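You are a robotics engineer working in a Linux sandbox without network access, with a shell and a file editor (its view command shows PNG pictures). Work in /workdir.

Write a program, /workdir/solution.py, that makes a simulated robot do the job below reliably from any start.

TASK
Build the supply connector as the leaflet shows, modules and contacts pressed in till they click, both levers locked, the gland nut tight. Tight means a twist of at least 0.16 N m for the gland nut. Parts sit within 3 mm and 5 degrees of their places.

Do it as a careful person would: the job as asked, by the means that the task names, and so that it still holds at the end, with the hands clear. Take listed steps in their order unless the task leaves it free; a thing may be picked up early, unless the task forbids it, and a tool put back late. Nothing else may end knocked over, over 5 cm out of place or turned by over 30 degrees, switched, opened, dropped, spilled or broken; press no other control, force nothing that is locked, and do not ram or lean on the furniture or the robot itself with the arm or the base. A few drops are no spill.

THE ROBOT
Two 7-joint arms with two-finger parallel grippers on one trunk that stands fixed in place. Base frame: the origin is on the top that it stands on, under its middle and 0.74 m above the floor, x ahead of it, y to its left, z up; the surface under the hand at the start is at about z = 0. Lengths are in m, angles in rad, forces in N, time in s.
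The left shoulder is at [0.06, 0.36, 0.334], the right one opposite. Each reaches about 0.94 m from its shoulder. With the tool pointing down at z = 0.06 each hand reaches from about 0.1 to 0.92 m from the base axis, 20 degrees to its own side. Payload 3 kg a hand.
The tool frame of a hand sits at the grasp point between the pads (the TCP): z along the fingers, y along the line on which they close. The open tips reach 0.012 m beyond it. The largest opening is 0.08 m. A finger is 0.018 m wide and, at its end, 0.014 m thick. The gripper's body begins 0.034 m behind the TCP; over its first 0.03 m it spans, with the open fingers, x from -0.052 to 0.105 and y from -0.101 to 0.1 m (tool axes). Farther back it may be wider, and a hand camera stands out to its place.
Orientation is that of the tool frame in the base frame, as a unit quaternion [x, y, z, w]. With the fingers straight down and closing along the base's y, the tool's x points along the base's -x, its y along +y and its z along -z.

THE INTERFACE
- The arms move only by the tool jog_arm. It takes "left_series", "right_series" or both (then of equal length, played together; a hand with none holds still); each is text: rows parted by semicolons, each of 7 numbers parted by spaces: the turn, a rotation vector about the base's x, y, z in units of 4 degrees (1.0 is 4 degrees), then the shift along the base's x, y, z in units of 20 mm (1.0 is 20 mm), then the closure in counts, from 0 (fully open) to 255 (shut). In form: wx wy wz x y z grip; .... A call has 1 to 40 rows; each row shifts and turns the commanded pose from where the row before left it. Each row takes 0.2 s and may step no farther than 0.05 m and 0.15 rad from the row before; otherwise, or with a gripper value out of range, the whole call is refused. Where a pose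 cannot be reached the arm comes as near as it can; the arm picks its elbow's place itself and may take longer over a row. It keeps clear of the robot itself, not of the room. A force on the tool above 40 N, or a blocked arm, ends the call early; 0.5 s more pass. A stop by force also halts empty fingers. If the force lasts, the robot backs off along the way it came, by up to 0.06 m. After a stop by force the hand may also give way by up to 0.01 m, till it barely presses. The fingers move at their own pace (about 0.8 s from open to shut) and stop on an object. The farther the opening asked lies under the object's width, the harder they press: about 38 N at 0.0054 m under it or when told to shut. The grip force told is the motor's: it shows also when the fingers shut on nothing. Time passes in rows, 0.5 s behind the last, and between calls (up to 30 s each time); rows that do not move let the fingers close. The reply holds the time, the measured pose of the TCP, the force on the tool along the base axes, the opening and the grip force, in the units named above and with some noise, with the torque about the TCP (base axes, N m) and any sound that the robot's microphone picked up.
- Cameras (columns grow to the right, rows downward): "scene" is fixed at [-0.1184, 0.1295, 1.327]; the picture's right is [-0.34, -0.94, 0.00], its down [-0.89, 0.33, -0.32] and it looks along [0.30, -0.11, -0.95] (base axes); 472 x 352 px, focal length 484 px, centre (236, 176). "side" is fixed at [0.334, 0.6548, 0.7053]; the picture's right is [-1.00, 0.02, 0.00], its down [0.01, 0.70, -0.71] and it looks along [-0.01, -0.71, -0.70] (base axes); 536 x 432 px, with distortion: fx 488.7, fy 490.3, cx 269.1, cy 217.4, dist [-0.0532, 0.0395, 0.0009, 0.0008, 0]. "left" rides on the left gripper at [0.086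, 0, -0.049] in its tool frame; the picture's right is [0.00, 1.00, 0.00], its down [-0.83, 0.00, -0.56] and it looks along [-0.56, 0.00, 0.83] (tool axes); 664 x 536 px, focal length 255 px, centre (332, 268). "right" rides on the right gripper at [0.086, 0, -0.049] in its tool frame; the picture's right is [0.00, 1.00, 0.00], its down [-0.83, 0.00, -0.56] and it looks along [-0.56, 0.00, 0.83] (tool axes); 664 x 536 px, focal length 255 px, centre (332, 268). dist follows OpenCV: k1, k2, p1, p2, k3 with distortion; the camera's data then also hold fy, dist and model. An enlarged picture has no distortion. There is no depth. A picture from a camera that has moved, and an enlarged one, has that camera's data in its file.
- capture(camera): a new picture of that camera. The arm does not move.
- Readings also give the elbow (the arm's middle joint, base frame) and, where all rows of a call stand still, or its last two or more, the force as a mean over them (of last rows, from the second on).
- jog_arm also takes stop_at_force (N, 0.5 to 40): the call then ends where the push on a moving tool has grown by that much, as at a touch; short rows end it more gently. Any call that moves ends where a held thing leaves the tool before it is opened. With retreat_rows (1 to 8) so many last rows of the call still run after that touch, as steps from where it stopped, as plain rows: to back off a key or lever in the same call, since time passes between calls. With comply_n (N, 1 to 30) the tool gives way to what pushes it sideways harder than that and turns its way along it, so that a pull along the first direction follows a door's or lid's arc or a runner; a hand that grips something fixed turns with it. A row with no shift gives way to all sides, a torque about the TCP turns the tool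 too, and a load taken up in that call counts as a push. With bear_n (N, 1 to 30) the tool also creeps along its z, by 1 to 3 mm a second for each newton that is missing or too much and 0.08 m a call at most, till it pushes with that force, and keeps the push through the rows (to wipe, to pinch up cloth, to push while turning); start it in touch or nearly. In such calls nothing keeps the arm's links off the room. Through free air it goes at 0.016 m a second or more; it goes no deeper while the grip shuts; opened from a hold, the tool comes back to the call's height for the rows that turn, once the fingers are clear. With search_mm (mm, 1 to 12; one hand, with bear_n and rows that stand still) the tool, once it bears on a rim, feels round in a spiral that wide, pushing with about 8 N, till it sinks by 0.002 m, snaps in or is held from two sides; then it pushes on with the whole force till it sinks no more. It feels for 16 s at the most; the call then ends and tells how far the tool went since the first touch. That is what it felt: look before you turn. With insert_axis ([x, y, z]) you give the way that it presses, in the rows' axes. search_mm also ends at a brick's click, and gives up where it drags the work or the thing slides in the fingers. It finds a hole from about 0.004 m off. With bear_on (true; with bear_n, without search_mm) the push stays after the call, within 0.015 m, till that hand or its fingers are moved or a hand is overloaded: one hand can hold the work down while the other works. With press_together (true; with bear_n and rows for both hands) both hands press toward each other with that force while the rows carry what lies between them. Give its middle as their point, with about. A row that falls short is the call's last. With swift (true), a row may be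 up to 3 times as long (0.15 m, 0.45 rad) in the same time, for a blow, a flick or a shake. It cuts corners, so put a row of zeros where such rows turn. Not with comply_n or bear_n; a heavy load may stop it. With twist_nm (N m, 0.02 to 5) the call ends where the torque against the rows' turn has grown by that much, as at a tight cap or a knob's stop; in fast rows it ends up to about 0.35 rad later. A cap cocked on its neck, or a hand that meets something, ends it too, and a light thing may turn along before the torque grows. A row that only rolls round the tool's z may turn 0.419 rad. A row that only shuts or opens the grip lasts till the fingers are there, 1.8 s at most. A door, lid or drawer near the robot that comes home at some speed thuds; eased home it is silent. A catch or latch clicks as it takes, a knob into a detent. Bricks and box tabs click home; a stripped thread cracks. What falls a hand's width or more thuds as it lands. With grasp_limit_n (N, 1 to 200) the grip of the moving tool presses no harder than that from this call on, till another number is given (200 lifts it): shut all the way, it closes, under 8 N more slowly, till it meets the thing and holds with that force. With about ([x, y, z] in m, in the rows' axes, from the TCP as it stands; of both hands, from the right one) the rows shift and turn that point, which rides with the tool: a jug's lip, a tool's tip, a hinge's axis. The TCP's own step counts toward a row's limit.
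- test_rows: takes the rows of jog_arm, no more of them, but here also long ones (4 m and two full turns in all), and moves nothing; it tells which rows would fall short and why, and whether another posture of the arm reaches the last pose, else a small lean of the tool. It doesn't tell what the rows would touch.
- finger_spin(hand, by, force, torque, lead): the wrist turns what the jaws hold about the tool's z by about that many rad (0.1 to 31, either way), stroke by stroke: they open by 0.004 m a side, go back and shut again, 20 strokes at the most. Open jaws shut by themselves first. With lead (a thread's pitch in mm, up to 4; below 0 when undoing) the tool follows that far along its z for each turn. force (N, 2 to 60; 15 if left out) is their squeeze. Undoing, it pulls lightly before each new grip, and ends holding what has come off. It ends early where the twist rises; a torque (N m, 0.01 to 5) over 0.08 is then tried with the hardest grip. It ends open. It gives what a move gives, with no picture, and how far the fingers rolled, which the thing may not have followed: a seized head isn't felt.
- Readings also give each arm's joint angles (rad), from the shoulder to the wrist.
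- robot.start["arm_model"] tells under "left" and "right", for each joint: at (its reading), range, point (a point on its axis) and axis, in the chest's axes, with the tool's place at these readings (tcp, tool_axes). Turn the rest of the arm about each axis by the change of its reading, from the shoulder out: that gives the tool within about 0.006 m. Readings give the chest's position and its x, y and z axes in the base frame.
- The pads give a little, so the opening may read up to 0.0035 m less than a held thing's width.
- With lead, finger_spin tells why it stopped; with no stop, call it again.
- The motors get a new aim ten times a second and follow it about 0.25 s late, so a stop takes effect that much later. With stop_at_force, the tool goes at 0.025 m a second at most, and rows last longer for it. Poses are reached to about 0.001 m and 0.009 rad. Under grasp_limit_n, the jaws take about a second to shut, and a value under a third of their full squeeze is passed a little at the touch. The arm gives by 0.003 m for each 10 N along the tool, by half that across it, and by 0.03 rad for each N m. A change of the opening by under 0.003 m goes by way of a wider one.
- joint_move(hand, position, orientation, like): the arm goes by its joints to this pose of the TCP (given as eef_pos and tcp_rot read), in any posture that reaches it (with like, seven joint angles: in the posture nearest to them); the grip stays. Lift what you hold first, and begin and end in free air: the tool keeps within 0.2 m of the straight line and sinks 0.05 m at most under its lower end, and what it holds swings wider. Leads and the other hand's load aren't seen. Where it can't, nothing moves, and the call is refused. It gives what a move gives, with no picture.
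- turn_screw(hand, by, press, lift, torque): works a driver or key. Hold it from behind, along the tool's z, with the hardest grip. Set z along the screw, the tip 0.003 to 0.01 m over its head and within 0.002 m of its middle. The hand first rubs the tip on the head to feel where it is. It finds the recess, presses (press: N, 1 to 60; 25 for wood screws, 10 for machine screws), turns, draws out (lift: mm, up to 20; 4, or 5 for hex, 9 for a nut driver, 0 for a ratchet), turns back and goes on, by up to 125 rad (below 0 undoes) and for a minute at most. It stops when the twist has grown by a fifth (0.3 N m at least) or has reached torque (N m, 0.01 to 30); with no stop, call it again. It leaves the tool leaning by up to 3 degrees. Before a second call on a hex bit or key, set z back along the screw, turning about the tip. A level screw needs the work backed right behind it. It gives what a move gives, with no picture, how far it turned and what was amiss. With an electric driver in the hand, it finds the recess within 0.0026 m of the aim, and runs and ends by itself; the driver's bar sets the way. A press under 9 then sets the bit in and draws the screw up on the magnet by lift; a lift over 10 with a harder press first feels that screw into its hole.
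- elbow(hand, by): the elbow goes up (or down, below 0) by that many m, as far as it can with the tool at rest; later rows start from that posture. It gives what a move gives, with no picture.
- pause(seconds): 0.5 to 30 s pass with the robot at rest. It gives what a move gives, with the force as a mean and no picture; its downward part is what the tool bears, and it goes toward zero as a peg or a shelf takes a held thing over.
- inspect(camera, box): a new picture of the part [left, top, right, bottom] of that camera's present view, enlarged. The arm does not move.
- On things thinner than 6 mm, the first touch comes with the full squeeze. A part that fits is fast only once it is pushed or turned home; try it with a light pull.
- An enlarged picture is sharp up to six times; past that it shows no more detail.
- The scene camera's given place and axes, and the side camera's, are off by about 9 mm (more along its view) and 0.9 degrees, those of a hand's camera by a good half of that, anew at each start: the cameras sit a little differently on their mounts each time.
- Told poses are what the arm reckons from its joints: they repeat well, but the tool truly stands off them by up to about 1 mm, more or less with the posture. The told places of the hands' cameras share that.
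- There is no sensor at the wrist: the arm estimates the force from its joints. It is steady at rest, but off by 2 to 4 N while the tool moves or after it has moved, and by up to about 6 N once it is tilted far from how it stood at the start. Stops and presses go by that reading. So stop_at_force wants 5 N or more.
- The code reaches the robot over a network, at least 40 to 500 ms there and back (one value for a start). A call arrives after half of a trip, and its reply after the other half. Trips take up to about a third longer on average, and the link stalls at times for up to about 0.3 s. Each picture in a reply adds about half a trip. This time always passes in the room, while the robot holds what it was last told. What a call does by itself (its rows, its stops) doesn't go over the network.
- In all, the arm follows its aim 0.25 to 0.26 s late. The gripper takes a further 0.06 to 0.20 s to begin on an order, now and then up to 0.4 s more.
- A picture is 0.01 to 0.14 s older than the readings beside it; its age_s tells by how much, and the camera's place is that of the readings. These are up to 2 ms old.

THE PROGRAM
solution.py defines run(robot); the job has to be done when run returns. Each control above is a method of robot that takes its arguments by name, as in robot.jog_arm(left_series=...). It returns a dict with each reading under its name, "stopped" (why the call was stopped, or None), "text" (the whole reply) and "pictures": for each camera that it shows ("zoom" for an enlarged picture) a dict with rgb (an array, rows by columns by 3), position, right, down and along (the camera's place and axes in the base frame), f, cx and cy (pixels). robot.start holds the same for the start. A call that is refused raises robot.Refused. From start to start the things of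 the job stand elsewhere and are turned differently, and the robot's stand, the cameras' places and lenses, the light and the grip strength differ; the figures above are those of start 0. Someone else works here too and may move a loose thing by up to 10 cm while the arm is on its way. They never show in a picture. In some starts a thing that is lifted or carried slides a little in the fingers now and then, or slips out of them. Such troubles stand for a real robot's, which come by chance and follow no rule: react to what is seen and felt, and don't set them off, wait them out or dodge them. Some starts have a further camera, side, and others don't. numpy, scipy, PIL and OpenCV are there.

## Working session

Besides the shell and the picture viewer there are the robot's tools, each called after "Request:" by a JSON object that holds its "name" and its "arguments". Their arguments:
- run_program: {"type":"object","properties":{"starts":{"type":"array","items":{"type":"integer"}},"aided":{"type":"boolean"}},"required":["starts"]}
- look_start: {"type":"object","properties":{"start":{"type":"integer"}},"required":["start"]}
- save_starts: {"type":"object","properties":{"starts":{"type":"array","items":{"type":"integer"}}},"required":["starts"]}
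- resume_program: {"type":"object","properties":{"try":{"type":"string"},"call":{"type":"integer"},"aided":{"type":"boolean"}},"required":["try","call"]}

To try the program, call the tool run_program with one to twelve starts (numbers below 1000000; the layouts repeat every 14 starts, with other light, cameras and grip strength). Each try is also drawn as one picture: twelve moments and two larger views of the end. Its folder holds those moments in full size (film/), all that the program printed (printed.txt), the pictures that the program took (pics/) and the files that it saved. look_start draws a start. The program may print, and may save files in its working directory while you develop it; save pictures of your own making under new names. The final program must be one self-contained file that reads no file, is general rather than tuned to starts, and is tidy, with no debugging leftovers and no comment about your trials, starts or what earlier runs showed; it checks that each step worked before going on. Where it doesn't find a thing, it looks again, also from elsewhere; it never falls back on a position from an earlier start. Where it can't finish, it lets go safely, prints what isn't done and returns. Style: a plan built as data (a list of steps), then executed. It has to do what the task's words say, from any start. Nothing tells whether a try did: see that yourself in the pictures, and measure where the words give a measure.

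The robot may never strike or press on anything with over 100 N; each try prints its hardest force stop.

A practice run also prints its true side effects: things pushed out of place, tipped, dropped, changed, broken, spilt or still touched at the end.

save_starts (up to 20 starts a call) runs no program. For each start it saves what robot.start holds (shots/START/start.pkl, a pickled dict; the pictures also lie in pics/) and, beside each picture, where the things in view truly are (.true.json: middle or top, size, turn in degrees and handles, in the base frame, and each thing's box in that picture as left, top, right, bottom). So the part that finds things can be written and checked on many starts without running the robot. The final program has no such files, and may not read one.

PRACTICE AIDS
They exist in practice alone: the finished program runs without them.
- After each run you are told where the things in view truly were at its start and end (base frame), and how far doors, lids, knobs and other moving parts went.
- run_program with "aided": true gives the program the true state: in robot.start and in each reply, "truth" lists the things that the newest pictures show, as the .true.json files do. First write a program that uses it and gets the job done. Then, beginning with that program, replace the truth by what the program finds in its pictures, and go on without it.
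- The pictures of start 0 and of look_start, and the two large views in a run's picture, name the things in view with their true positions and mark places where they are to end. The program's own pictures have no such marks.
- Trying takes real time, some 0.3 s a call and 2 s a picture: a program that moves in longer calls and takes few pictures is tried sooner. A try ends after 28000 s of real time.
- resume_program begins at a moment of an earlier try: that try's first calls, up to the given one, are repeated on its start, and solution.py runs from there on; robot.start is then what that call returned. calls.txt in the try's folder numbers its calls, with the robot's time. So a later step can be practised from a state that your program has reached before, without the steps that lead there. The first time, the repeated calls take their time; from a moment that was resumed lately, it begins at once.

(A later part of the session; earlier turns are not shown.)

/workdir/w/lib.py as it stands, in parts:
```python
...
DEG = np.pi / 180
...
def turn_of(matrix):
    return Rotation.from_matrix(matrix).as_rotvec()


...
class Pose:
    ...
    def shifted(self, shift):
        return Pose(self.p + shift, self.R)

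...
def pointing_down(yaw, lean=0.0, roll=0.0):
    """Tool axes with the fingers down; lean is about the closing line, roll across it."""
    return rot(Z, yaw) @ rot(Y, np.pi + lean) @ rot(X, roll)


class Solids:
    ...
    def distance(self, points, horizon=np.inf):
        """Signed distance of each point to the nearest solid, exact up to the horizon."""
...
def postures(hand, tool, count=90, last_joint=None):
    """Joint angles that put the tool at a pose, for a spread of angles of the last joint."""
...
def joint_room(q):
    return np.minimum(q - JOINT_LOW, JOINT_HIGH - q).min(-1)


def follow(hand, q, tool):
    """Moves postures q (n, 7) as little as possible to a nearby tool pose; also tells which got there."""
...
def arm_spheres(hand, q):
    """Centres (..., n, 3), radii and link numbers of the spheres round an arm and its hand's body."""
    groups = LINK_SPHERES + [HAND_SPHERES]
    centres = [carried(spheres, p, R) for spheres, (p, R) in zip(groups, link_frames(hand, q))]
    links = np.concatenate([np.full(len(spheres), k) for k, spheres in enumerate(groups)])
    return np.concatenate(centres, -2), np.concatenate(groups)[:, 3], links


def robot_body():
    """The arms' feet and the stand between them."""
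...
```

```bash
cd /workdir; cat src/a_head.py src/b_kin.py
```

```text
"""Builds the supply connector shown on the leaflet with a two-armed robot.

The hand cameras are calibrated on the housing, the bench is surveyed, and the
plan (PLAN, at the end) is carried out step by step. Every part is found by
fitting its shape to the edges in the pictures, is looked at again in the
fingers before it is fitted, and is checked in its place afterwards.
Lengths are in m, angles in rad, unless a name or a comment says otherwise.
"""
from dataclasses import dataclass, field

import cv2
import numpy as np
from scipy import ndimage
from scipy.spatial.transform import Rotation

MM = 1e-3
DEG = np.pi / 180
X, Y, Z = np.eye(3)
HANDS = ("left", "right")


class Trouble(Exception):
    """A try did not work; the step may be tried again."""


# ---------------------------------------------------------------- geometry

def rot(axis, angle):
    """Rotation matrices about a unit axis, for one angle or an array of them."""
    cross = np.cross(np.eye(3), axis)
    angle = np.asarray(angle, float)[..., None, None]
    return np.eye(3) + np.sin(angle) * cross + (1 - np.cos(angle)) * (cross @ cross)


def turn(vector):
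    return Rotation.from_rotvec(vector).as_matrix()


def turn_of(matrix):
    return Rotation.from_matrix(matrix).as_rotvec()


def unit(vector):
    return vector / np.maximum(np.linalg.norm(vector, axis=-1, keepdims=True), 1e-12)


def angle_between(a, b):
    return float(np.arccos(np.clip(unit(a) @ unit(b), -1, 1)))


@dataclass
class Pose:
    p: np.ndarray = field(default_factory=lambda: np.zeros(3))
    R: np.ndarray = field(default_factory=lambda: np.eye(3))

    def __post_init__(self):
        self.p = np.array(self.p, float)

    def __mul__(self, other):
        return Pose(self.p + self.R @ other.p, self.R @ other.R)

    def __call__(self, points):
        return np.asarray(points) @ self.R.T + self.p

    def inv(self):
        return Pose(-self.R.T @ self.p, self.R.T)

    def shifted(self, shift):
        return Pose(self.p + shift, self.R)

    def turned(self, vector, about):
        return Pose(about + turn(vector) @ (self.p - about), turn(vector) @ self.R)

    def gap(self, other):
        """Distance and angle to another pose."""
        return np.linalg.norm(self.p - other.p), np.linalg.norm(turn_of(self.R @ other.R.T))


def pointing_down(yaw, lean=0.0, roll=0.0):
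    """Tool axes with the fingers down; lean is about the closing line, roll across it."""
    return rot(Z, yaw) @ rot(Y, np.pi + lean) @ rot(X, roll)


class Solids:
    """Boxes and upright cylinders, each with a pose and half sizes."""

    def __init__(self, items=()):
        self.items = list(items)
        self.p = np.array([pose.p for pose, _, _ in self.items]).reshape(-1, 3)
        self.R = np.array([pose.R for pose, _, _ in self.items]).reshape(-1, 3, 3)
        self.half = np.array([half for _, half, _ in self.items]).reshape(-1, 3)
        self.round = np.array([is_round for _, _, is_round in self.items], bool)

    def __add__(self, other):
        return Solids(self.items + other.items)

    def placed(self, pose):
        return Solids((pose * own, half, is_round) for own, half, is_round in self.items)

    def distance(self, points, horizon=np.inf):
        """Signed distance of each point to the nearest solid, exact up to the horizon."""
        flat = points.reshape(-1, 3)
        nearest = np.full(len(flat), horizon)
        reach = np.abs(self.R * self.half[:, None]).sum(2) + horizon
        for p, R, half, is_round, extent in zip(self.p, self.R, self.half, self.round, reach):
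            near = np.flatnonzero(np.abs(flat[:, 2] - p[2]) < extent[2])
            near = near[(np.abs(flat[near, :2] - p[:2]) < extent[:2]).all(1)]
            if not len(near):
                continue
            local = (flat[near] - p) @ R
            excess = np.abs(local) - half
            if is_round:
                excess = np.c_[np.hypot(local[:, 0], local[:, 1]) - half[0], excess[:, 2]]
            gap = np.linalg.norm(np.maximum(excess, 0), axis=1) + np.minimum(excess.max(1), 0)
            nearest[near] = np.minimum(nearest[near], gap)
        return nearest.reshape(points.shape[:-1])

    def hide(self, points, eye, shrink=0.3 * MM):
        """Whether a solid lies between each point and the eye."""
        hidden = np.zeros(len(points), bool)
        for p, R, half, is_round in zip(self.p, self.R, self.half - shrink, self.round):
            start = (eye - p) @ R
            ray = (points - eye) @ R
            ray[np.abs(ray) < 1e-12] = 1e-12
            one, other = (-half - start) / ray, (half - start) / ray
            enter, leave = np.minimum(one, other).max(1), np.maximum(one, other).min(1)
            if is_round:
                a = (ray[:, :2] ** 2).sum(1)
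                b = ray[:, :2] @ start[:2]
                root = np.sqrt(np.maximum(b * b - a * (start[:2] @ start[:2] - half[0] ** 2), 0))
                enter, leave = np.maximum(enter, (-b - root) / a), np.minimum(leave, (-b + root) / a)
            hidden |= (enter < leave) & (enter < 1) & (leave > 0)
        return hidden


def block(x, y, z):
    """A box from its extents in mm; a single number stands for plus and minus that."""
    low, high = np.array([e if np.ndim(e) else (-e, e) for e in (x, y, z)], float).T * MM
    return Solids([(Pose((low + high) / 2), (high - low) / 2, False)])


def post(radius, z, at=(0, 0)):
    """An upright cylinder, in mm."""
    centre = np.array([*at, (z[0] + z[1]) / 2]) * MM
    return Solids([(Pose(centre), np.array([radius, radius, (z[1] - z[0]) / 2]) * MM, True)])


# -------------------------------------------------------------------- arms

JOINT_LOW = np.array([-2.862, -1.728, -2.862, 0.105, -2.862, -0.576, -3.648])
JOINT_HIGH = np.array([2.862, 1.728, 2.862, 3.037, 2.862, 3.124, 2.077])
SHOULDER = np.array([0.06, -0.36, 0.334])
UPPER_ARM = np.array([0.0825, 0, 0.316])
FOREARM = np.array([-0.0825, 0, 0.384])
WRIST = np.array([-0.088, 0, 0.2068])
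MIRROR = {"right": np.array([1.0, 1, 1]), "left": np.array([1.0, -1, 1])}
CAMERA = Pose([0.086, 0, -0.0495], np.array([[0, 1, 0], [-0.8265, 0, -0.563], [-0.563, 0, 0.8265]]).T)


def beads(a, b, radius, count):
    """Spheres (x, y, z, radius) along a line given in mm."""
    return np.c_[np.linspace(a, b, count), np.full(count, radius)] * MM


LINK_SPHERES = [
    np.r_[beads((0, 0, -190), (0, -35, -75), 57, 3), beads((0, -70, 0), (0, -40, 0), 60, 2)],
    np.r_[beads((0, 70, 0), (0, 40, 0), 60, 2), beads((0, 35, 75), (0, 0, 160), 57, 3)],
    np.r_[beads((0, 0, -110), (0, 0, -70), 57, 2), beads((42, 35, -35), (82, 55, 0), 57, 2)],
    np.r_[beads((0, -55, 0), (-42, -35, 40), 57, 2), beads((-82, 0, 80), (-82, 0, 120), 57, 2)],
    np.r_[beads((0, 0, -230), (0, 15, -205), 56, 2), beads((0, 62, -170), (0, 92, -60), 36, 5),
          beads((0, 80, 0), (0, 50, 0), 52, 2)],
    np.r_[beads((0, 0, 0), (-45, 0, 0), 50, 2), beads((-88, 0, -45), (-88, 0, 25), 48, 3)],
]
HAND_SPHERES = np.concatenate([
    beads((0, 0, -150), (0, 0, -125), 46, 2), beads((0, -78, -122), (0, 78, -122), 24, 6),
    beads((0, -80, -80), (0, 80, -80), 25, 8), beads((0, -30, -80), (0, 30, -80), 32, 3),
    *[beads((x, -91, -46), (x, 91, -46), 12, 14) for x in (-9, 9)],
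    *[beads((-43, y, -68), (-43, y, -51), 11, 2) for y in (-9, 9)],
    beads((35, 0, -86), (70, 0, -72), 9, 3), beads((92, -4, -62), (92, 4, -62), 18, 2)])
FINGER_SPHERES = np.concatenate([
    *[beads((x, y, -2), (x, y, 9), 3.6, 4) for x in (-5.6, 0, 5.6) for y in (3.5, 11)],
    *[beads((x, 13, -8), (x, 20, -21), 5, 4) for x in (-5, 5)], beads((0, 16, -27), (0, 16, -27), 11, 1)])


def link_frames(hand, q):
    """Origins and axes of the six links and the tool for joint angles q (..., 7)."""
    axes, R = [], np.eye(3)
    for joint, axis in enumerate((Z, Y, Z, Y, Z, Y, Z)):
        R = R @ rot(axis, q[..., joint])
        axes.append(R)
    shoulder = np.broadcast_to(SHOULDER, q.shape[:-1] + (3,))
    elbow = shoulder + axes[2] @ UPPER_ARM
    wrist = elbow + axes[3] @ FOREARM
    origins = [shoulder, shoulder, shoulder + axes[2][..., 2] * UPPER_ARM[2], elbow, wrist, wrist,
               wrist + axes[5] @ WRIST]
    return [(p * MIRROR[hand], R * MIRROR[hand][:, None]) for p, R in zip(origins, axes)]


def tool_frames(hand, q):
    p, R = link_frames(hand, q)[-1]
    return p, R * MIRROR[hand]


def postures(hand, tool, count=90, last_joint=None):
    """Joint angles that put the tool at a pose, for a spread of angles of the last joint."""
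    mirror = MIRROR[hand]
    q7 = np.linspace(JOINT_LOW[6], JOINT_HIGH[6], count) if last_joint is None else last_joint
    R6 = (tool.R * np.outer(mirror, mirror)) @ rot(Z, -q7)
    back = np.einsum("nji,nj->ni", R6, SHOULDER - tool.p * mirror + R6 @ WRIST)
    upper, fore = np.linalg.norm(UPPER_ARM), np.linalg.norm(FOREARM)
    cos_elbow = ((back ** 2).sum(1) - upper ** 2 - fore ** 2) / (2 * upper * fore)
    q4 = np.arccos(np.clip(cos_elbow, -1, 1)) + np.arctan2(*UPPER_ARM[::2]) - np.arctan2(*FOREARM[::2])
    seen = -(rot(Y, -q4) @ UPPER_ARM + FOREARM)
    sin_q5 = -back[:, 1] / seen[:, 0]
    valid = (np.abs(cos_elbow) < 1) & (np.abs(sin_q5) < 1)
    near = np.arcsin(np.clip(sin_q5, -1, 1))
    found = []
    for q5 in (near, np.copysign(np.pi, near) - near):
        q6 = np.arctan2(seen[:, 0] * np.cos(q5), seen[:, 2]) - np.arctan2(back[:, 0], back[:, 2])
        q6 = (q6 + 1) % (2 * np.pi) - 1
        R3 = R6 @ rot(Y, -q6) @ rot(Z, -q5) @ rot(Y, -q4)
        for sign in (1, -1):
            q1 = np.arctan2(sign * R3[:, 1, 2], sign * R3[:, 0, 2])
            q2 = sign * np.arccos(np.clip(R3[:, 2, 2], -1, 1))
            q3 = np.arctan2(sign * R3[:, 2, 1], -sign * R3[:, 2, 0])
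            found.append(np.c_[q1, q2, q3, q4, q5, q6, q7][valid])
    q = np.concatenate(found)
    return q[joint_room(q) > 0]


def joint_room(q):
    return np.minimum(q - JOINT_LOW, JOINT_HIGH - q).min(-1)


def follow(hand, q, tool):
    """Moves postures q (n, 7) as little as possible to a nearby tool pose; also tells which got there."""
    q = q.copy()
    twist = MIRROR[hand].prod()
    for _ in range(6):
        frames = link_frames(hand, q)
        p, R = frames[-1][0], frames[-1][1] * MIRROR[hand]
        error = np.c_[tool.p - p, 0.5 * np.cross(R.transpose(0, 2, 1), tool.R.T).sum(1)]
        axes = np.stack([R_[..., k] for (_, R_), k in zip(frames, (2, 1, 2, 1, 2, 1, 2))], 1) * twist
        levers = p[:, None] - np.stack([origin for origin, _ in frames], 1)
        jacobian = np.concatenate([np.cross(axes, levers), axes], 2)
        normal = jacobian.transpose(0, 2, 1) @ jacobian + 1e-4 * np.eye(6)
        q += np.clip((jacobian @ np.linalg.solve(normal, error[..., None]))[..., 0], -0.3, 0.3)
    return q, (np.linalg.norm(error[:, :3], axis=1) < MM) & (np.linalg.norm(error[:, 3:], axis=1) < 0.01)


def finger_spheres(opening):
    one = FINGER_SPHERES + [0, opening / 2, 0, 0]
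    return np.r_[one, one * [1, -1, 1, 1]]


def carried(spheres, p, R):
    """Centres of spheres that ride on frames p (..., 3), R (..., 3, 3)."""
    return p[..., None, :] + spheres[:, :3] @ np.swapaxes(R, -1, -2)


def arm_spheres(hand, q):
    """Centres (..., n, 3), radii and link numbers of the spheres round an arm and its hand's body."""
    groups = LINK_SPHERES + [HAND_SPHERES]
    centres = [carried(spheres, p, R) for spheres, (p, R) in zip(groups, link_frames(hand, q))]
    links = np.concatenate([np.full(len(spheres), k) for k, spheres in enumerate(groups)])
    return np.concatenate(centres, -2), np.concatenate(groups)[:, 3], links


def robot_body():
    """The arms' feet and the stand between them."""
    mast = Solids([(Pose([-0.085, 0, 0.51], rot(Y, -0.19)), np.array([0.016, 0.016, 0.42]), True)])
    body = post(48, (0, 90)) + block((-110, 69), 26, (84, 108)) + mast
    for side in (360, -360):
        body += post(70, (0, 60), (60, side)) + post(60, (0, 145), (60, side))
        body += block((-95, 40), (side - 95, side + 95), (0, 20))
        body += block((-85, 30), (side - 65, side + 65), (0, 85))
    return body
```

```bash
cd /workdir; cat src/c_parts.py w/truth.py w/build.sh
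```

```text
# ------------------------------------------------------------------- parts
# Every part has its origin in the middle of its foot and the housing's axes
# when it is fitted: x across the housing, y along it towards the red key.

def outline(x, y, z):
    """The four level edges of a rectangle, in mm."""
    (x0, x1), (y0, y1) = (e if np.ndim(e) else (-e, e) for e in (x, y))
    corners = np.array([[x0, y0, z], [x1, y0, z], [x1, y1, z], [x0, y1, z]])
    return np.stack([corners, np.roll(corners, -1, 0)], 1) * MM


def uprights(lower, upper):
    return np.stack([lower[:, 0], upper[:, 0]], 1)


def cuboid(x, y, z):
    lower, upper = outline(x, y, z[0]), outline(x, y, z[1])
    return np.r_[lower, upper, uprights(lower, upper)]


def polygon(radius, z, sides=24, at=(0, 0), phase=0.0):
    angles = phase + np.arange(sides) * 2 * np.pi / sides
    corners = np.c_[at[0] + radius * np.cos(angles), at[1] + radius * np.sin(angles), np.full(sides, z)]
    return np.stack([corners, np.roll(corners, -1, 0)], 1) * MM


def walls(outer, inner, z):
    """Four boxes that enclose an opening; outer and inner are half sizes in mm."""
    boxes = Solids()
    for sign in (-1, 1):
        boxes += block(sorted((sign * inner[0], sign * outer[0])), outer[1], z)
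        boxes += block(outer[0], sorted((sign * inner[1], sign * outer[1])), z)
    return boxes


@dataclass
class Shape:
    solids: Solids
    edges: np.ndarray
    barrels: tuple = ()     # (radius, z0, z1) in mm of round walls, whose outline depends on the view
    symmetry: int = 2       # how many turns about z leave it the same; 0 for round


MODULES = ("beige module", "blue module", "black module", "green module", "orange module", "white module")
POCKET_PITCH = 20.6 * MM
HOLE_OFFSET = 7.5 * MM


def frame_shape():
    solids = walls((19.2, 64.8), (15.3, 60.8), (0, 17)) + block(19.2, 64.8, (0, 3))
    solids += walls((19.2, 64.8), (16.8, 62.3), (0, 18)) + block((-19.2, 0), (64, 72.8), (0, 18))
    edges = [cuboid(19.2, 64.8, (0, 18)), outline(16.8, 62.3, 18), cuboid((-19.2, 0), (64.8, 72.8), (0, 18))]
    for y in np.arange(-2, 3) * POCKET_PITCH / MM:
        solids += block(19.2, (y - 1, y + 1), (0, 17.2))
        edges.append(outline(15.3, (y - 1, y + 1), 17.2)[::2])
    return Shape(solids, np.concatenate(edges), symmetry=1)


def housing_shape():
    solids = block(60, 133, (0, 10)) + block(28.6, 82.6, (0, 34)) + block(26.6, 80.6, (0, 36))
    solids += walls((22.7, 76.4), (20, 73.6), (36, 46)) + block((1, 20), (65.6, 73.6), (36, 47))
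    solids += block(20, (-73.6, -65.6), (36, 46))
    edges = [outline(60, 133, 0), outline(58.5, 131.5, 10), outline(28.6, 82.6, 34), outline(22.7, 76.4, 36),
             cuboid(22.7, 76.4, (36, 47))[4:], outline(20, 73.6, 45.5), outline((1, 20), (65.6, 73.6), 46)]
    edges += [outline((-50.8, -42.1), (y - 8.65, y + 8.65), 10.2) for y in (np.arange(6) - 2.5) * 20.67]
    return Shape(solids, np.concatenate(edges), symmetry=1)


def nut_shape():
    lower, upper = polygon(19.6, 0, 6, phase=30 * DEG), polygon(19.6, 13, 6, phase=30 * DEG)
    solids = post(15.8, (0, 23)) + post(11, (0, 26))
    for sixth in range(3):
        solids += block(17, 9.8, (0, 13)).placed(Pose(R=rot(Z, sixth * 60 * DEG)))
    edges = np.r_[lower, upper, uprights(lower, upper), polygon(5.8, 26, 16), polygon(15.2, 22)]
    return Shape(solids, edges, ((15.8, 14, 21),), 6)


def lever_solids(side, angle):
    """One locking lever, raised from its open position by an angle; side is +1 at the key's end."""
    roller = post(7, (-30, 30)).placed(Pose([0, 58 * MM, 3 * MM], rot(Y, 90 * DEG)))
    solids = roller
    for x in ((29, 33.5), (-33.5, -29)):
        solids += block(x, (-6, 60), 7)
        solids += block(x, (0, 38), 4.5).placed(Pose([0, 52 * MM, 4 * MM], rot(X, 134 * DEG)))
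    return solids.placed(Pose(R=rot(Z, (1 - side) * 90 * DEG)) * Pose([0, 60 * MM, 23 * MM], rot(X, angle)))


PLAIN_MODULE = Shape(block(15, 9, (0, 36)), cuboid(15, 9, (0, 36)))
SHAPES = {
    "housing": housing_shape(),
    "frame": frame_shape(),
    "module": PLAIN_MODULE,
    "contact": Shape(post(5.5, (12, 34)) + post(4, (0, 12)),
                     np.r_[polygon(3.6, 34, 12), polygon(5.5, 33.3, 16), polygon(5.5, 12.5, 16), polygon(4, 0.5, 12)],
                     ((5.5, 13, 33), (4, 1, 12)), 0),
    "gasket": Shape(walls((28.5, 82), (23.2, 76.9), (0, 6)),
                    np.r_[cuboid(28.5, 82, (0, 6)), outline(23.2, 76.9, 4.8), outline(23.2, 76.9, 1.2)]),
    "hood": Shape(block(27.6, 81, (0, 64)) + block(25.6, 79, (0, 66)) + post(13.8, (66, 80)),
                  np.r_[cuboid(27.6, 81, (0, 64)), outline(25.6, 79, 66), polygon(13.6, 80), polygon(11, 80)],
                  ((13.8, 67, 79),)),
    "plug": Shape(post(9.5, (0, 23)), np.r_[polygon(9.5, 1.2), polygon(9.5, 22.8), polygon(8.3, 24)],
                  ((9.5, 2, 22),), 0),
    "nut": nut_shape(),
    "rack": Shape(block(20, 45, (0, 5)) + block(9, (13, 31), (0, 17)) + block(9, (-31, -13), (0, 17)),
                  np.concatenate([cuboid(20, 45, (0, 4.5))] + [
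                      np.r_[outline(9, (y - 9, y + 9), 17), outline(5.4, (y - 5.4, y + 5.4), 17)] for y in (-22, 22)])),
    "rest": Shape(block(40, (47, 57), (0, 10)) + block(40, (-57, -47), (0, 10)) + block(6, 47, (0, 4)),
                  np.r_[cuboid(40, (47, 57), (0, 9.5)), cuboid(40, (-57, -47), (0, 9.5)), outline(6, 47, 4)[1::2]]),
    "tray": Shape(block(75, 115, (0, 4)) + walls((75, 115), (71, 111), (0, 12)),
                  np.r_[cuboid(75, 115, (0, 12)), outline(71, 111, 12), outline(71, 111, 4)]),
    "leaflet": Shape(block((0, 6), 210, (0, 297)).placed(Pose(R=rot(Y, 26.8 * DEG))) + block((125, 195), 210, (0, 250)),
                     Pose(R=rot(Y, 26.8 * DEG))(cuboid((0, 0), 210, (0, 297))[[1, 5, 8, 10]]), symmetry=1),
}
import json,glob,os,numpy as np
from lib import *
def merged(k):
    d={}
    for f in sorted(glob.glob('/workdir/shots/*/pics/*.true.json')):
        if int(f.split('/')[3])%14!=k: continue
        for t in json.load(open(f))['things']:
            n=t['name']
            if n=='power contact':
                n='power contact' if 'power contact' not in d or np.linalg.norm(np.array(d['power contact']['centre'])-t['centre'])<0.01 else 'power contact2'
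            d.setdefault(n,t)
    return d
BY={0:.02,1:-.18,2:-.08,3:-.18,4:-.18,5:-.18,6:-.18,7:-.08,8:-.03,9:-.03,10:.02,11:-.08,12:-.08,13:-.03}
def topose(t):
    n=t['name']; c=np.array(t['centre']); y=t['yaw']*DEG
    if 'module' in n.split()[-1:]: 
        R=rot(Z,y+90*DEG)@rot(X,t['tilt']*DEG); return n.split()[0]+' module','module',Pose(c-R@[0,0,.018],R)
    kind={'module frame':'frame','red gasket':'gasket','connector hood':'hood','blue gland plug':'plug','gland nut':'nut','power contact':'contact','connector leaflet':'leaflet','contact rack':'rack','gasket rest':'rest','module tray':'tray'}[n]
    R=rot(Z,y+90*DEG)
    if kind=='nut': R=rot(Z,y)
    if kind=='contact': R=R@rot(X,t['tilt']*DEG); return kind,kind,Pose(c-R@[0,0,.017],R)
    p=np.array([c[0],c[1],t['foot_top_z'][0]])
    if kind=='frame': p-=R@[0,.004,0]
    if kind=='leaflet': p-=R@[.0965,0,0]
    return kind,kind,Pose(p,R)
def layout(k):
    out={'housing':('housing',Pose([0.255,BY[k],0]))}
    for n,t in merged(k).items():
        if 'size' in t:
            a,kind,P=topose(t); out[a+('2' if n.endswith('2') else '')]=(kind,P)
    if 'rest' not in out: g=out['gasket'][1]; out['rest']=('rest',Pose([*g.p[:2],0],g.R))
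    return out
#!/bin/bash
cd /workdir; cat src/[a-y]_*.py > w/lib.py
if [ -n "$1" ]; then cat w/lib.py $1 > solution.py; fi
```

View /workdir/start0/pics/000_scene.png

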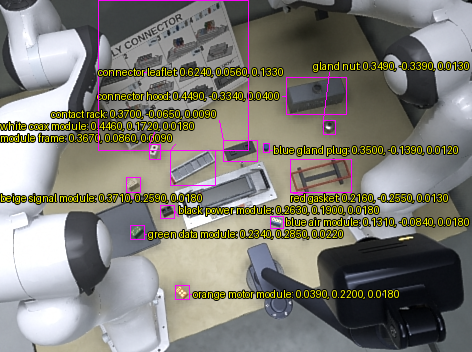

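```bash
cd /workdir; cat w/meas.py w/lib0.py; ls runs/00[5679]_start0 | head -150; cat shots/0/pics/000_scene.true.json | head -c 3000
```

```text
import numpy as np, glob, pickle, cv2
from ba import load, corr
HE=pickle.load(open('/workdir/w/he0.pkl','rb'))
def L(n,run=None):
    f=sorted(glob.glob(f'/workdir/runs/{run or "00[567]"}_*/{n}.json'))[0]
    c=load(f); c['R'],c['t']=corr(c,HE[c['hand']]); c['t']=c['t']+[0,0,DZ[c['hand']]]; return c
DZ={'left':0.002,'right':0.002}
def ray(c,u,v):
    d=c['R']@[(u-c['cx'])/c['f'],(v-c['cy'])/c['f'],1]; return d/np.linalg.norm(d)
def tri(*obs):
    A=np.zeros((3,3)); b=np.zeros(3); S=[]
    for n,u,v in obs:
        c=L(n) if isinstance(n,str) else n; d=ray(c,u,v); P=np.eye(3)-np.outer(d,d); A+=P; b+=P@c['t']; S.append((P,c['t']))
    x=np.linalg.solve(A,b); return x,max(np.linalg.norm(P@(x-t)) for P,t in S)
def hit(n,u,v,val,ax=2):
    c=L(n) if isinstance(n,str) else n; d=ray(c,u,v); return c['t']+d*(val-c['t'][ax])/d[ax]
def rect(c,O,U,V,ur,vr,s=0.0002,grid=10):
    O,U,V=map(np.array,(O,U,V))
    K=np.array([[c['f'],0,c['cx']-.5],[0,c['f'],c['cy']-.5],[0,0,1]])
    A=np.c_[U*s,V*s,O+U*ur[0]*1e-3+V*vr[0]*1e-3-c['t']]
    w,h=int((ur[1]-ur[0])*1e-3/s),int((vr[1]-vr[0])*1e-3/s)
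    g=cv2.warpPerspective(np.ascontiguousarray(c['rgb'][...,::-1]),K@c['R'].T@A,(w,h),flags=cv2.WARP_INVERSE_MAP|cv2.INTER_CUBIC)
    g=(255*(g/255.)**0.7).astype(np.uint8)
    o=g.copy()
    for a in range(-300,300,grid):
        x=int(round((a-ur[0])*1e-3/s)); y=int(round((a-vr[0])*1e-3/s))
        cv2.line(o,(x,0),(x,h),(0,255,255)); cv2.line(o,(0,y),(w,y),(0,255,255))
    g=cv2.addWeighted(g,.75,o,.25,0)
    for a in range(-300,300,grid):
        x=int(round((a-ur[0])*1e-3/s)); y=int(round((a-vr[0])*1e-3/s))
        cv2.putText(g,str(a),(x+1,10),0,.35,(0,255,255)); cv2.putText(g,str(a),(0,y-1),0,.35,(0,255,255))
    return g
def grid(rows,out='/workdir/w/v.png'):
    R=[]
    for r in rows:
        h=max(i.shape[0] for i in r); R.append(np.hstack([cv2.copyMakeBorder(i,0,h-i.shape[0],0,2,0) for i in r]))
    w=max(i.shape[1] for i in R); cv2.imwrite(out,np.vstack([cv2.copyMakeBorder(i,0,2,0,w-i.shape[1],0) for i in R]))
import numpy as np, cv2, pickle, json
from scipy.spatial.transform import Rotation as Rot
def pose(r,h): return np.array(r[h+'_eef_pos']), Rot.from_quat(r[h+'_tcp_rot'])
DOWN=Rot.from_quat([0,1,0,0])
def down(yaw): return Rot.from_euler('z',yaw,degrees=True)*DOWN
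class B:
    def __init__(s,robot):
        s.robot=robot; s.r=robot.start; s.g={'left':0,'right':0}
    def rows(s,h,p,R=None,step=0.04,ang=0.13,grip=None,n=None):
        p0,R0=pose(s.r,h)
        if grip is not None: s.g[h]=grip
        d=np.array(p)-p0; w=(R*R0.inv()).as_rotvec() if R is not None else np.zeros(3)
        n=n or int(max(1,np.ceil(np.linalg.norm(d)/step),np.ceil(np.linalg.norm(w)/ang)))
        row=' '.join('%.5f'%v for v in list(np.degrees(w)/4/n)+list(d/0.02/n))+' %d'%s.g[h]
        return ';'.join([row]*n)
    def move(s,h,p,R=None,step=0.04,grip=None,n=None,**k):
        s.r=s.robot.jog_arm(**{h+'_series':s.rows(h,p,R,step,grip=grip,n=n)},**k); return s.r
    def save(s,name,pic):
        cv2.imwrite(name+'.png',pic['rgb'][...,::-1])
        json.dump({k:(v.tolist() if hasattr(v,'tolist') else v) for k,v in pic.items() if k!='rgb'},open(name+'.json','w'))
CAM=np.array([0.086,0,-0.0495])
def proj(pic,P):
    d=np.array(P)-pic['position']; z=d@pic['along']
    return np.array([pic['cx']+pic['f']*(d@pic['right'])/z, pic['cy']+pic['f']*(d@pic['down'])/z]),z
def viewpose(T,yaw,dist,el=20,lean=0):
    # camera sees T at angle el from the vertical
    R=down(yaw)*Rot.from_euler('y',lean,degrees=True)
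    d=Rot.from_euler('z',yaw,degrees=True).apply([np.sin(np.radians(el)),0,-np.cos(np.radians(el))])
    return np.array(T)-d*dist-R.apply(CAM),R
def zoom(b,h,T,rad,name):
    p,R=pose(b.r,h)
    pic=dict(position=p+R.apply(CAM),right=R.apply([0,1,0]),down=R.apply([-0.8265,0,-0.563]),along=R.apply([-0.563,0,0.8265]),f=254.9,cx=332,cy=268)
    (u,v),z=proj(pic,T); w=min(max(rad*255/z,56),332); hh=w*536/664
    u=np.clip(u,w,664-w); v=np.clip(v,hh,536-hh)
    r=b.robot.inspect(camera=h,box=[int(u-w),int(v-hh),int(u+w),int(v+hh)])
    z=dict(r['pictures']['zoom']); z['tcp']=b.r[h+'_eef_pos']; z['quat']=b.r[h+'_tcp_rot']; z['q']=b.r[h+'_joint angles']; z['hand']=h
    b.save(name,z); return z
def go(b,h,p,R):
    b.move(h,p,R); b.move(h,p,R,n=2)
    p1,R1=pose(b.r,h); print(h,np.round(p,3),np.round((p1-p)*1e3,1),round(np.degrees((R1*R.inv()).magnitude()),2),b.r['stopped'])
def short(r): return '\n'.join(l for l in r['text'].split('\n') if not l.startswith(('left_','right_','chest','clock')))
def go(b,h,p,R):
    b.move(h,p,R)
    p1,R1=pose(b.r,h); e=np.linalg.norm(p1-p)
    if e>0.003 or (R1*R.inv()).magnitude()>0.03: print(h,np.round(p,3),np.round((p1-p)*1e3,1),round(np.degrees((R1*R.inv()).magnitude()),2),b.r['stopped'],short(b.r))
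runs/005_start0:
base0_0.json
base0_0.png
base0_1.json
base0_1.png
base0_2.json
base0_2.png
base0_a.json
base0_a.png
base1_0.json
base1_0.png
base1_1.json
base1_1.png
base1_2.json
base1_2.png
base1_a.json
base1_a.png
base2_0.json
base2_0.png
base2_1.json
base2_1.png
base2_2.json
base2_2.png
base2_a.json
base2_a.png
base3_0.json
base3_0.png
base3_1.json
base3_1.png
base3_2.json
base3_2.png
base3_a.json
base3_a.png
base4_0.json
base4_0.png
base4_1.json
base4_1.png
base4_2.json
base4_2.png
base4_a.json
base4_a.png
base5_0.json
base5_0.png
base5_1.json
base5_1.png
base5_2.json
base5_2.png
base5_a.json
base5_a.png
base6_0.json
base6_0.png
base6_1.json
base6_1.png
base6_2.json
base6_2.png
base6_a.json
base6_a.png
base7_0.json
base7_0.png
base7_1.json
base7_1.png
base7_2.json
base7_2.png
base7_a.json
base7_a.png
calls.txt
film
film.png
pics
printed.txt
solution.py

runs/006_start0:
black0.json
black0.png
black1.json
black1.png
calls.txt
film
film.png
frame0.json
frame0.png
frame0_0.json
frame0_0.png
frame0_1.json
frame0_1.png
frame1.json
frame1.png
frame1_0.json
frame1_0.png
frame1_1.json
frame1_1.png
frame2.json
frame2.png
frame2_0.json
frame2_0.png
frame2_1.json
frame2_1.png
frame3.json
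frame3.png
frame3_0.json
frame3_0.png
frame3_1.json
frame3_1.png
pics
printed.txt
solution.py

runs/007_start0:
beige0.json
beige0.png
beige1.json
beige1.png
beige2.json
beige2.png
black0.json
black0.png
black1.json
black1.png
black2.json
black2.png
calls.txt
contact0.json
contact0.png
contact1.json
contact1.png
contact2.json
contact2.png
contact3.json
contact3.png
film
film.png
fing0.json
fing0.png
fing128.json
fing128.png
fing200.json
fing200.png
fing255.json
fing255.png
fingz.json
fingz.png
gasket0.json
gasket0.png
gasket1.json
gasket1.png
gasket2.json
gasket2.png
gasket3.json
gasket3.png
{"time_s": 0.0, "things": [{"name": "module frame", "centre": [0.367, 0.086, 0.009], "size": [0.137, 0.038, 0.018], "yaw": -79.0, "tilt": 0, "foot_top_z": [0.0, 0.018], "box": [170, 150, 215, 185]}, {"name": "red gasket", "centre": [0.216, -0.255, 0.013], "size": [0.164, 0.057, 0.006], "yaw": -95.0, "tilt": 0, "foot_top_z": [0.01, 0.016], "box": [290, 159, 351, 192]}, {"name": "connector hood", "centre": [0.449, -0.334, 0.04], "size": [0.162, 0.07, 0.08], "yaw": -97.0, "tilt": 0, "foot_top_z": [0.0, 0.08], "box": [286, 77, 346, 114]}, {"name": "blue gland plug", "centre": [0.35, -0.139, 0.012], "size": [0.019, 0.019, 0.024], "yaw": -155.0, "tilt": 0, "foot_top_z": [0.0, 0.024], "box": [263, 143, 269, 152]}, {"name": "beige signal module", "centre": [0.371, 0.259, 0.018], "size": [0.018, 0.03, 0.036], "yaw": 15.0, "tilt": 0, "foot_top_z": [0.0, 0.036], "box": [126, 177, 140, 192]}, {"name": "blue air module", "centre": [0.131, -0.084, 0.018], "size": [0.018, 0.03, 0.036], "yaw": -38.0, "tilt": 0, "foot_top_z": [0.0, 0.036], "box": [270, 216, 283, 228]}, {"name": "black power module", "centre": [0.263, 0.19, 0.018], "size": [0.018, 0.03, 0.036], "yaw": 6.0, "tilt": 0, "foot_top_z": [0.0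, 0.036], "box": [160, 205, 174, 218]}, {"name": "green data module", "centre": [0.234, 0.285, 0.022], "size": [0.018, 0.03, 0.036], "yaw": 26.0, "tilt": 0, "foot_top_z": [0.004, 0.04], "box": [130, 225, 144, 239]}, {"name": "orange motor module", "centre": [0.039, 0.22, 0.018], "size": [0.018, 0.03, 0.036], "yaw": -63.0, "tilt": 0, "foot_top_z": [0.0, 0.036], "box": [175, 285, 189, 299]}, {"name": "white coax module", "centre": [0.446, 0.172, 0.018], "size": [0.018, 0.03, 0.036], "yaw": -126.0, "tilt": 0, "foot_top_z": [0.0, 0.036], "box": [149, 144, 160, 159]}, {"name": "power contact", "centre": [0.323, -0.054, 0.017], "size": [0.011, 0.011, 0.034], "yaw": 4.0, "tilt": 0, "foot_top_z": [0.0, 0.034]}, {"name": "power contact", "centre": [0.062, -0.139, 0.017], "size": [0.011, 0.011, 0.034], "yaw": 33.0, "tilt": 0, "foot_top_z": [0.0, 0.034]}, {"name": "gland nut", "centre": [0.349, -0.339, 0.013], "size": [0.034, 0.039, 0.026], "yaw": -115.0, "tilt": 0, "foot_top_z": [0.0, 0.026], "box": [323, 120, 335, 134]}, {"name": "connector leaflet", "centre": [0.624, 0.056, 0.133], "size": [0.42, 0.193, 0.265], "yaw": -77.0, "tilt": 0, "foot_top_z": [0.0, 0.265], "box": [98, 0, 248, 150]}, {"name": "contact rack", "centre": [0.37, -0.065, 0.009], "size": [0.09, 0.04, 0.017], "yaw": -90.0, "tilt": 0, "foot_top_z": [0.0, 0.017], "box": [223, 140, 257, 161]}]}
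```

```bash
cd /workdir; cat w/mont.py; python - <<'E'
import cv2,numpy as np
names=['005_start0/base0_a','005_start0/base1_1','006_start0/frame1_0','007_start0/black1','007_start0/contact1','007_start0/gasket1','007_start0/hood1','007_start0/nut1','007_start0/fing128']
ims=[cv2.resize(cv2.imread('runs/'+n+'.png'),(531,429),interpolation=cv2.INTER_AREA) for n in names]
cv2.imwrite('w/v.png',np.vstack([np.hstack(ims[i:i+3]) for i in (0,3,6)]))
E
```

```text
import cv2,numpy as np,sys
def mont(files,out,cols=3,scale=1.0,rot=False,label=True):
    ims=[]
    for f in files:
        im=cv2.imread(f) if isinstance(f,str) else f
        if rot: im=np.ascontiguousarray(im[::-1,::-1])
        im=cv2.resize(im,(int(664*scale),int(536*scale)),interpolation=cv2.INTER_AREA if scale<1 else cv2.INTER_CUBIC)
        if label and isinstance(f,str): cv2.putText(im,f.split('/')[-1][:-4],(4,14),0,0.5,(0,255,255),1)
        ims.append(im)
    while len(ims)%cols: ims.append(ims[0]*0)
    cv2.imwrite(out,np.vstack([np.hstack(ims[i:i+cols]) for i in range(0,len(ims),cols)]))
if __name__=='__main__':
    mont(sys.argv[3:],'w/v.png',int(sys.argv[1]),float(sys.argv[2]))
```

View /workdir/w/v.png

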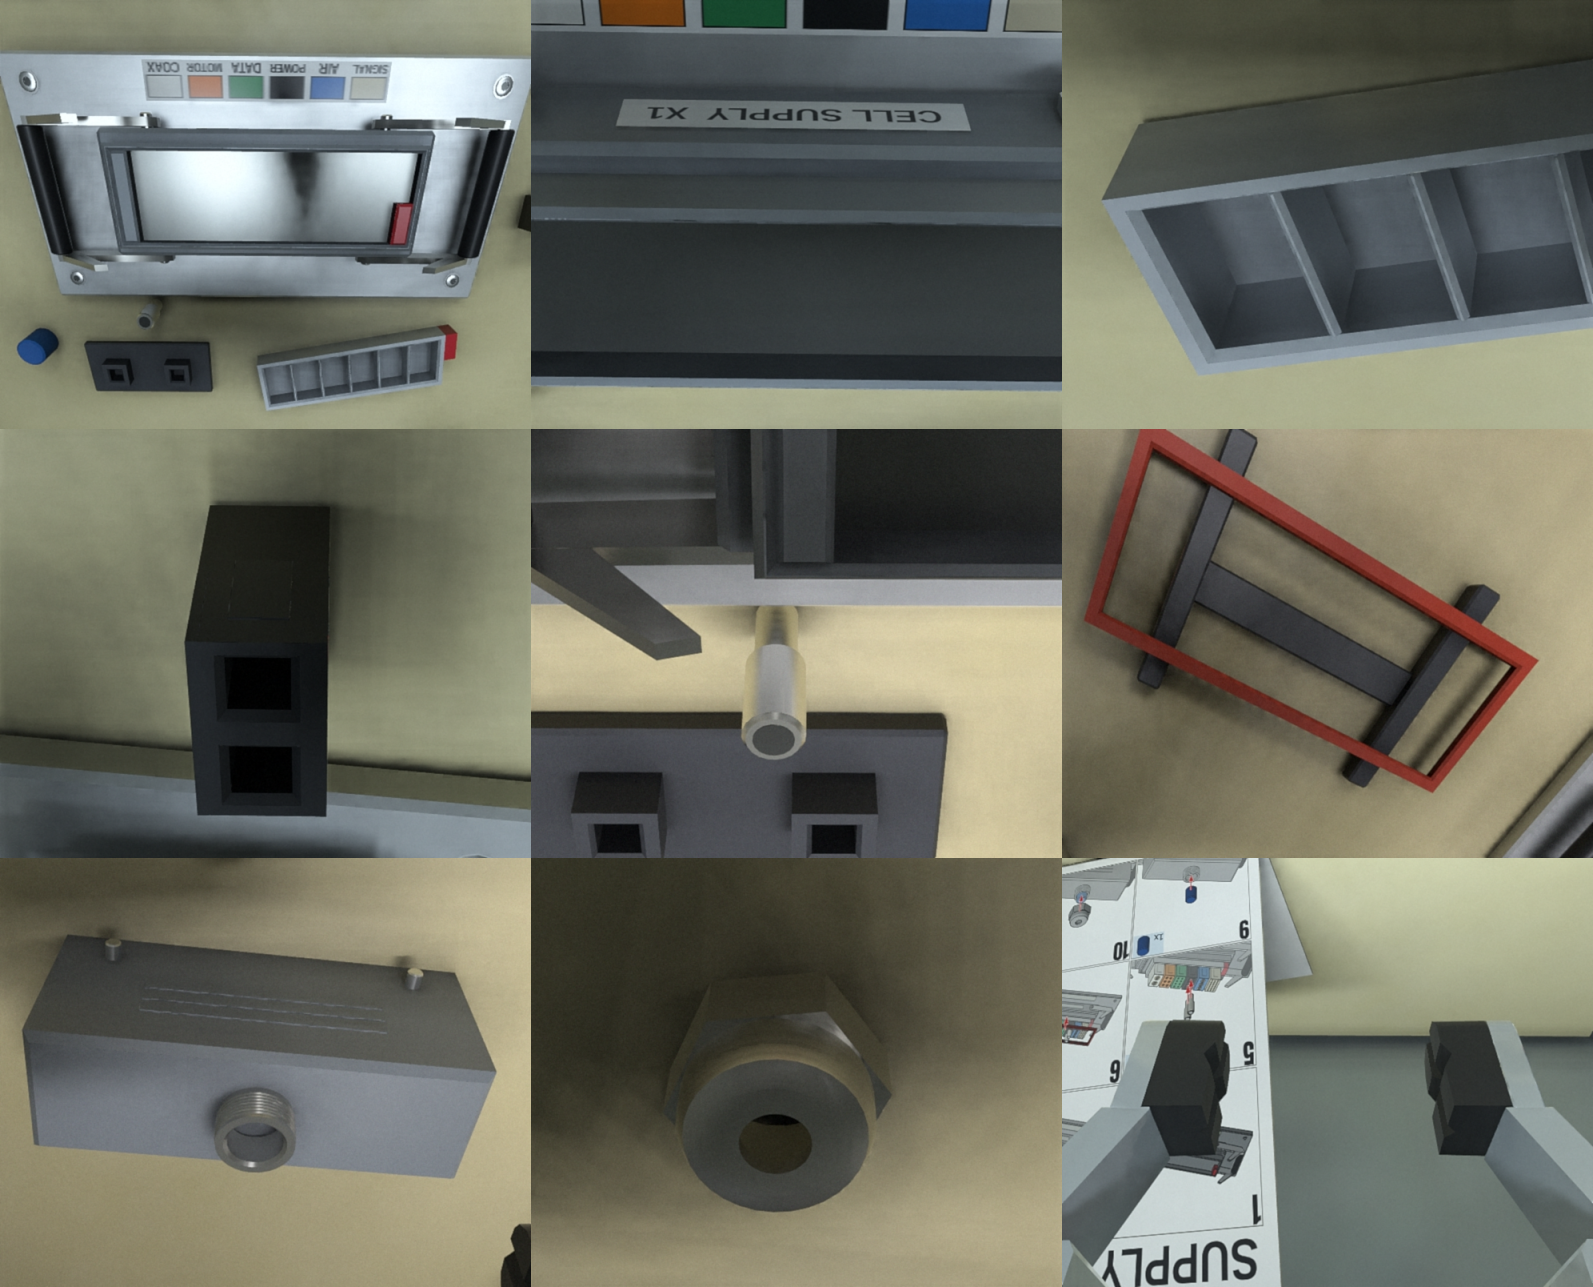

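```bash
cd /workdir; cat > w/e1.py <<'E'


def short(r): return ' | '.join(l for l in r['text'].split('\n') if not l.startswith(('left_','right_','chest','clock')))
def run(robot):
    np.set_printoptions(precision=3,suppress=True,linewidth=200)
    r=robot.start
    def tool(h): return Pose(r[h+'_eef_pos'],Rotation.from_quat(r[h+'_tcp_rot']).as_matrix())
    def jog(h,d,n,**k):
        row=' '.join('%.5f'%v for v in [0,0,0]+list(np.array(d)/0.02/n))+' 0'
        return robot.jog_arm(**{h+'_series':';'.join([row]*n)},**k)
    rng=np.random.default_rng(1)
    h='left'
    print(r.keys())
    tests=[((0.35,0.25,0.25),0,0),((0.35,0.25,0.24),0,0),((0.3,0.1,0.22),90,0),((0.25,0.05,0.2),-90,0),((0.25,0.05,0.2),180,0),((0.15,0.15,0.2),-90,0),((0.08,0.17,0.2),-90,-20),((0.3,0.3,0.2),0,30),((0.3,0.3,0.2),0,-30),((0.3,0.2,0.12),0,0),((0.3,0.21,0.11),0,0)]
    for p,yaw,lean in tests:
        T=Pose(p,pointing_down(yaw*DEG,lean*DEG))
        Q=postures(h,T); q0=np.array(r[h+'_joint angles'])
        if not len(Q): print('none',p); continue
        c,rad,_=arm_spheres(h,Q)
        ok=(joint_room(Q)>0.15)&((robot_body().distance(c[:,10:],0.1)-rad[10:]).min(1)>0.01)&((c[...,2]-rad).min(1)>0.1)
        Q=Q[ok]
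        if not len(Q): print('none2',p); continue
        d=np.abs(Q-q0).max(1); q=Q[np.argsort(d)[min(len(d)-1,3)]]
        t0=r['clock']
        try:
            r=robot.joint_move(hand=h,position=T.p.tolist(),orientation=Rotation.from_matrix(T.R).as_quat().tolist(),like=q.tolist())
        except robot.Refused as e:
            print('REFUSED',p,yaw,e); continue
        q1=np.array(r[h+'_joint angles'])
        print(p,yaw,lean,'dt',round(r['clock']-t0,2),'dq',np.abs(q-q0).max().round(2),'q',q,'err',q1-q,(tool(h).p-T.p)*1e3,short(r))
        if p[2]>0.15:
            r=jog(h,[0,0,-0.06],4); q2=np.array(r[h+'_joint angles'])
            qp,okk=follow(h,q1[None],T.shifted([0,0,-0.06]))
            print('    jog',q2-q1,'pred',qp[0]-q1,(tool(h).p-T.p)*1e3,short(r))
            r=jog(h,[0,0,0.06],4); q3=np.array(r[h+'_joint angles'])
            print('    back',q3-q1,(tool(h).p-T.p)*1e3,r[h+'_contact_force'])
    # stiction
    for d in [(0,0,.02),(.0003,0,0),(.0003,0,0),(.0003,0,0),(.0003,0,0),(-.0003,0,0),(-.0003,0,0),(-.0003,0,0),(-.0003,0,0),(-.0003,0,0),(-.0003,0,0),(0,.0003,0),(0,.0003,0),(0,.0003,0),(0,.0003,0),(0,-.0003,0),(0,-.0003,0),(0,-.0003,0),(0,-.0003,0),(0,0,0),(0,0,-.002),(0,0,-.002),(0,0,-.002),(0,0,.002),(0,0,.002)]:
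        T=T.shifted(d); r=jog(h,d,1); print(d,(tool(h).p-T.p)*1e3,turn_of(tool(h).R@T.R.T)/DEG,r[h+'_contact_force'])
    r=robot.pause(seconds=3); print((tool(h).p-T.p)*1e3,short(r))
E
w/build.sh w/e1.py
```

```text
(no output)
```

Request:
{"name": "run_program", "arguments": {"starts": [0]}}

```text
start 0: the program ran to its end; ended at 34 s after 26 calls; force stops 0; side effects: none; picture: runs/010_start0/film.png
truly, at the start (base frame, m): module frame middle [0.367, 0.086, 0.009], turned -79.0 degrees; red gasket middle [0.216, -0.255, 0.013], turned -95.0 degrees; connector hood middle [0.449, -0.334, 0.04], turned -97.0 degrees; blue gland plug middle [0.35, -0.139, 0.012], turned -155.0 degrees; beige signal module middle [0.371, 0.259, 0.018], turned 15.0 degrees; blue air module middle [0.131, -0.084, 0.018], turned -38.0 degrees; black power module middle [0.263, 0.19, 0.018], turned 6.0 degrees; green data module middle [0.234, 0.285, 0.022], turned 26.0 degrees; orange motor module middle [0.039, 0.22, 0.018], turned -63.0 degrees; white coax module middle [0.446, 0.172, 0.018], turned -126.0 degrees; power contact middle [0.323, -0.054, 0.017], turned 4.0 degrees; power contact middle [0.062, -0.139, 0.017], turned 33.0 degrees; gland nut middle [0.349, -0.339, 0.013], turned -115.0 degrees; connector leaflet middle [0.624, 0.056, 0.133], turned -77.0 degrees; contact rack middle [0.37, -0.065, 0.009], turned -90.0 degrees
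truly, at the end (base frame, m): module frame middle [0.367, 0.086, 0.009], turned -79.0 degrees; red gasket middle [0.216, -0.255, 0.013], turned -95.0 degrees; connector hood middle [0.449, -0.334, 0.04], turned -97.0 degrees; blue gland plug middle [0.35, -0.139, 0.012], turned -155.0 degrees; beige signal module middle [0.371, 0.259, 0.018], turned 15.0 degrees; blue air module middle [0.131, -0.084, 0.018], turned -38.0 degrees; black power module middle [0.263, 0.19, 0.018], turned 6.0 degrees; green data module middle [0.234, 0.285, 0.022], turned 26.0 degrees; orange motor module middle [0.039, 0.22, 0.018], turned -63.0 degrees; white coax module middle [0.446, 0.172, 0.018], turned -126.0 degrees; power contact middle [0.323, -0.054, 0.017], turned 4.0 degrees; power contact middle [0.062, -0.139, 0.017], turned 33.0 degrees; gland nut middle [0.349, -0.339, 0.013], turned -115.0 degrees; connector leaflet middle [0.624, 0.056, 0.133], turned -77.0 degrees; contact rack middle [0.37, -0.065, 0.009], turned -90.0 degrees
ft_tcp_rot', 'left_contact_force', 'left_torque', 'left_opening', 'left_grasp_force', 'left_joint angles', 'left_elbow', 'right_eef_pos', 'right_tcp_rot', 'right_contact_force', 'right_torque', 'right_opening', 'right_grasp_force', 'right_joint angles', 'right_elbow', 'chest position', 'chest axes', 'pictures', 'arm_model'])
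none2 (0.35, 0.25, 0.25)
none2 (0.35, 0.25, 0.24)
none2 (0.3, 0.1, 0.22)
none2 (0.25, 0.05, 0.2)
none2 (0.25, 0.05, 0.2)
none (0.15, 0.15, 0.2)
none2 (0.08, 0.17, 0.2)
none2 (0.3, 0.3, 0.2)
none2 (0.3, 0.3, 0.2)
none2 (0.3, 0.2, 0.12)
none2 (0.3, 0.21, 0.11)
(0, 0, 0.02) [236.4  75.4 239.9] [ 0.229 -0.229 -0.229] [-0.1, -0.6, -1.4]
(0.0003, 0, 0) [236.2  75.4 239.6] [ 0.229 -0.229 -0.229] [0.1, -0.9, -0.7]
(0.0003, 0, 0) [235.9  75.4 239.6] [ 0.229 -0.229 -0.229] [0.3, -0.7, -0.9]
(0.0003, 0, 0) [236.5  75.  239.6] [ 0.229 -0.229 -0.229] [0.4, -0.2, -0.6]
(0.0003, 0, 0) [236.2  75.  239.7] [ 0.229 -0.229 -0.229] [0.1, -0.4, -0.9]
(-0.0003, 0, 0) [236.5  75.  239.7] [ 0.229 -0.229 -0.229] [0.1, -0.1, -0.8]
(-0.0003, 0, 0) [236.8  75.  239.7] [ 0.229 -0.229 -0.229] [0.0, 0.0, -0.7]
(-0.0003, 0, 0) [236.   75.1 239.6] [ 0.229 -0.229 -0.229] [1.2, -0.4, -0.2]
(-0.0003, 0, 0) [236.3  75.1 239.5] [ 0.229 -0.229 -0.229] [0.9, -0.7, -0.7]
(-0.0003, 0, 0) [236.6  75.1 239.6] [ 0.229 -0.229 -0.229] [1.0, -0.7, -0.8]
(-0.0003, 0, 0) [236.9  75.1 239.5] [ 0.229 -0.229 -0.229] [0.7, -0.5, -0.5]
(0, 0.0003, 0) [236.7  74.9 239.4] [ 0.229 -0.115 -0.229] [1.1, -1.1, -0.9]
(0, 0.0003, 0) [236.1  75.  239.6] [ 0.229 -0.229 -0.229] [0.4, -0.6, -1.0]
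(0, 0.0003, 0) [236.5  75.6 239.5] [ 0.229 -0.229 -0.229] [-0.4, -1.2, -0.2]
(0, 0.0003, 0) [236.5  75.2 239.5] [ 0.229 -0.229 -0.229] [0.1, -1.7, 0.4]
(0, -0.0003, 0) [236.5  75.5 239.5] [ 0.229 -0.229 -0.229] [0.2, -1.1, 0.1]
(0, -0.0003, 0) [236.5  75.8 239.5] [ 0.229 -0.229 -0.229] [0.1, -1.1, 0.0]
(0, -0.0003, 0) [236.1  75.2 239.5] [ 0.229 -0.229 -0.229] [0.3, 0.0, -0.1]
(0, -0.0003, 0) [236.2  75.6 239.5] [ 0.229 -0.229 -0.229] [0.2, 0.1, 0.0]
(0, 0, 0) [236.2  75.6 239.5] [ 0.229 -0.229 -0.229] [0.3, 0.4, 0.2]
(0, 0, -0.002) [236.6  75.4 239.8] [ 0.229 -0.115 -0.229] [0.3, -0.8, 0.3]
(0, 0, -0.002) [236.9  75.3 239.9] [ 0.229 -0.229 -0.229] [0.6, -0.7, -0.2]
(0, 0, -0.002) [236.8  75.2 240.1] [ 0.229 -0.229 -0.229] [0.3, -2.0, -0.8]
(0, 0, 0.002) [236.5  75.2 240.1] [ 0.229 -0.229 -0.229] [1.3, -1.5, -0.3]
(0, 0, 0.002) [236.5  75.3 239.9] [ 0.229 -0.229 -0.229] [0.8, -1.0, -0.8]
[236.6  75.3 239.8]
```

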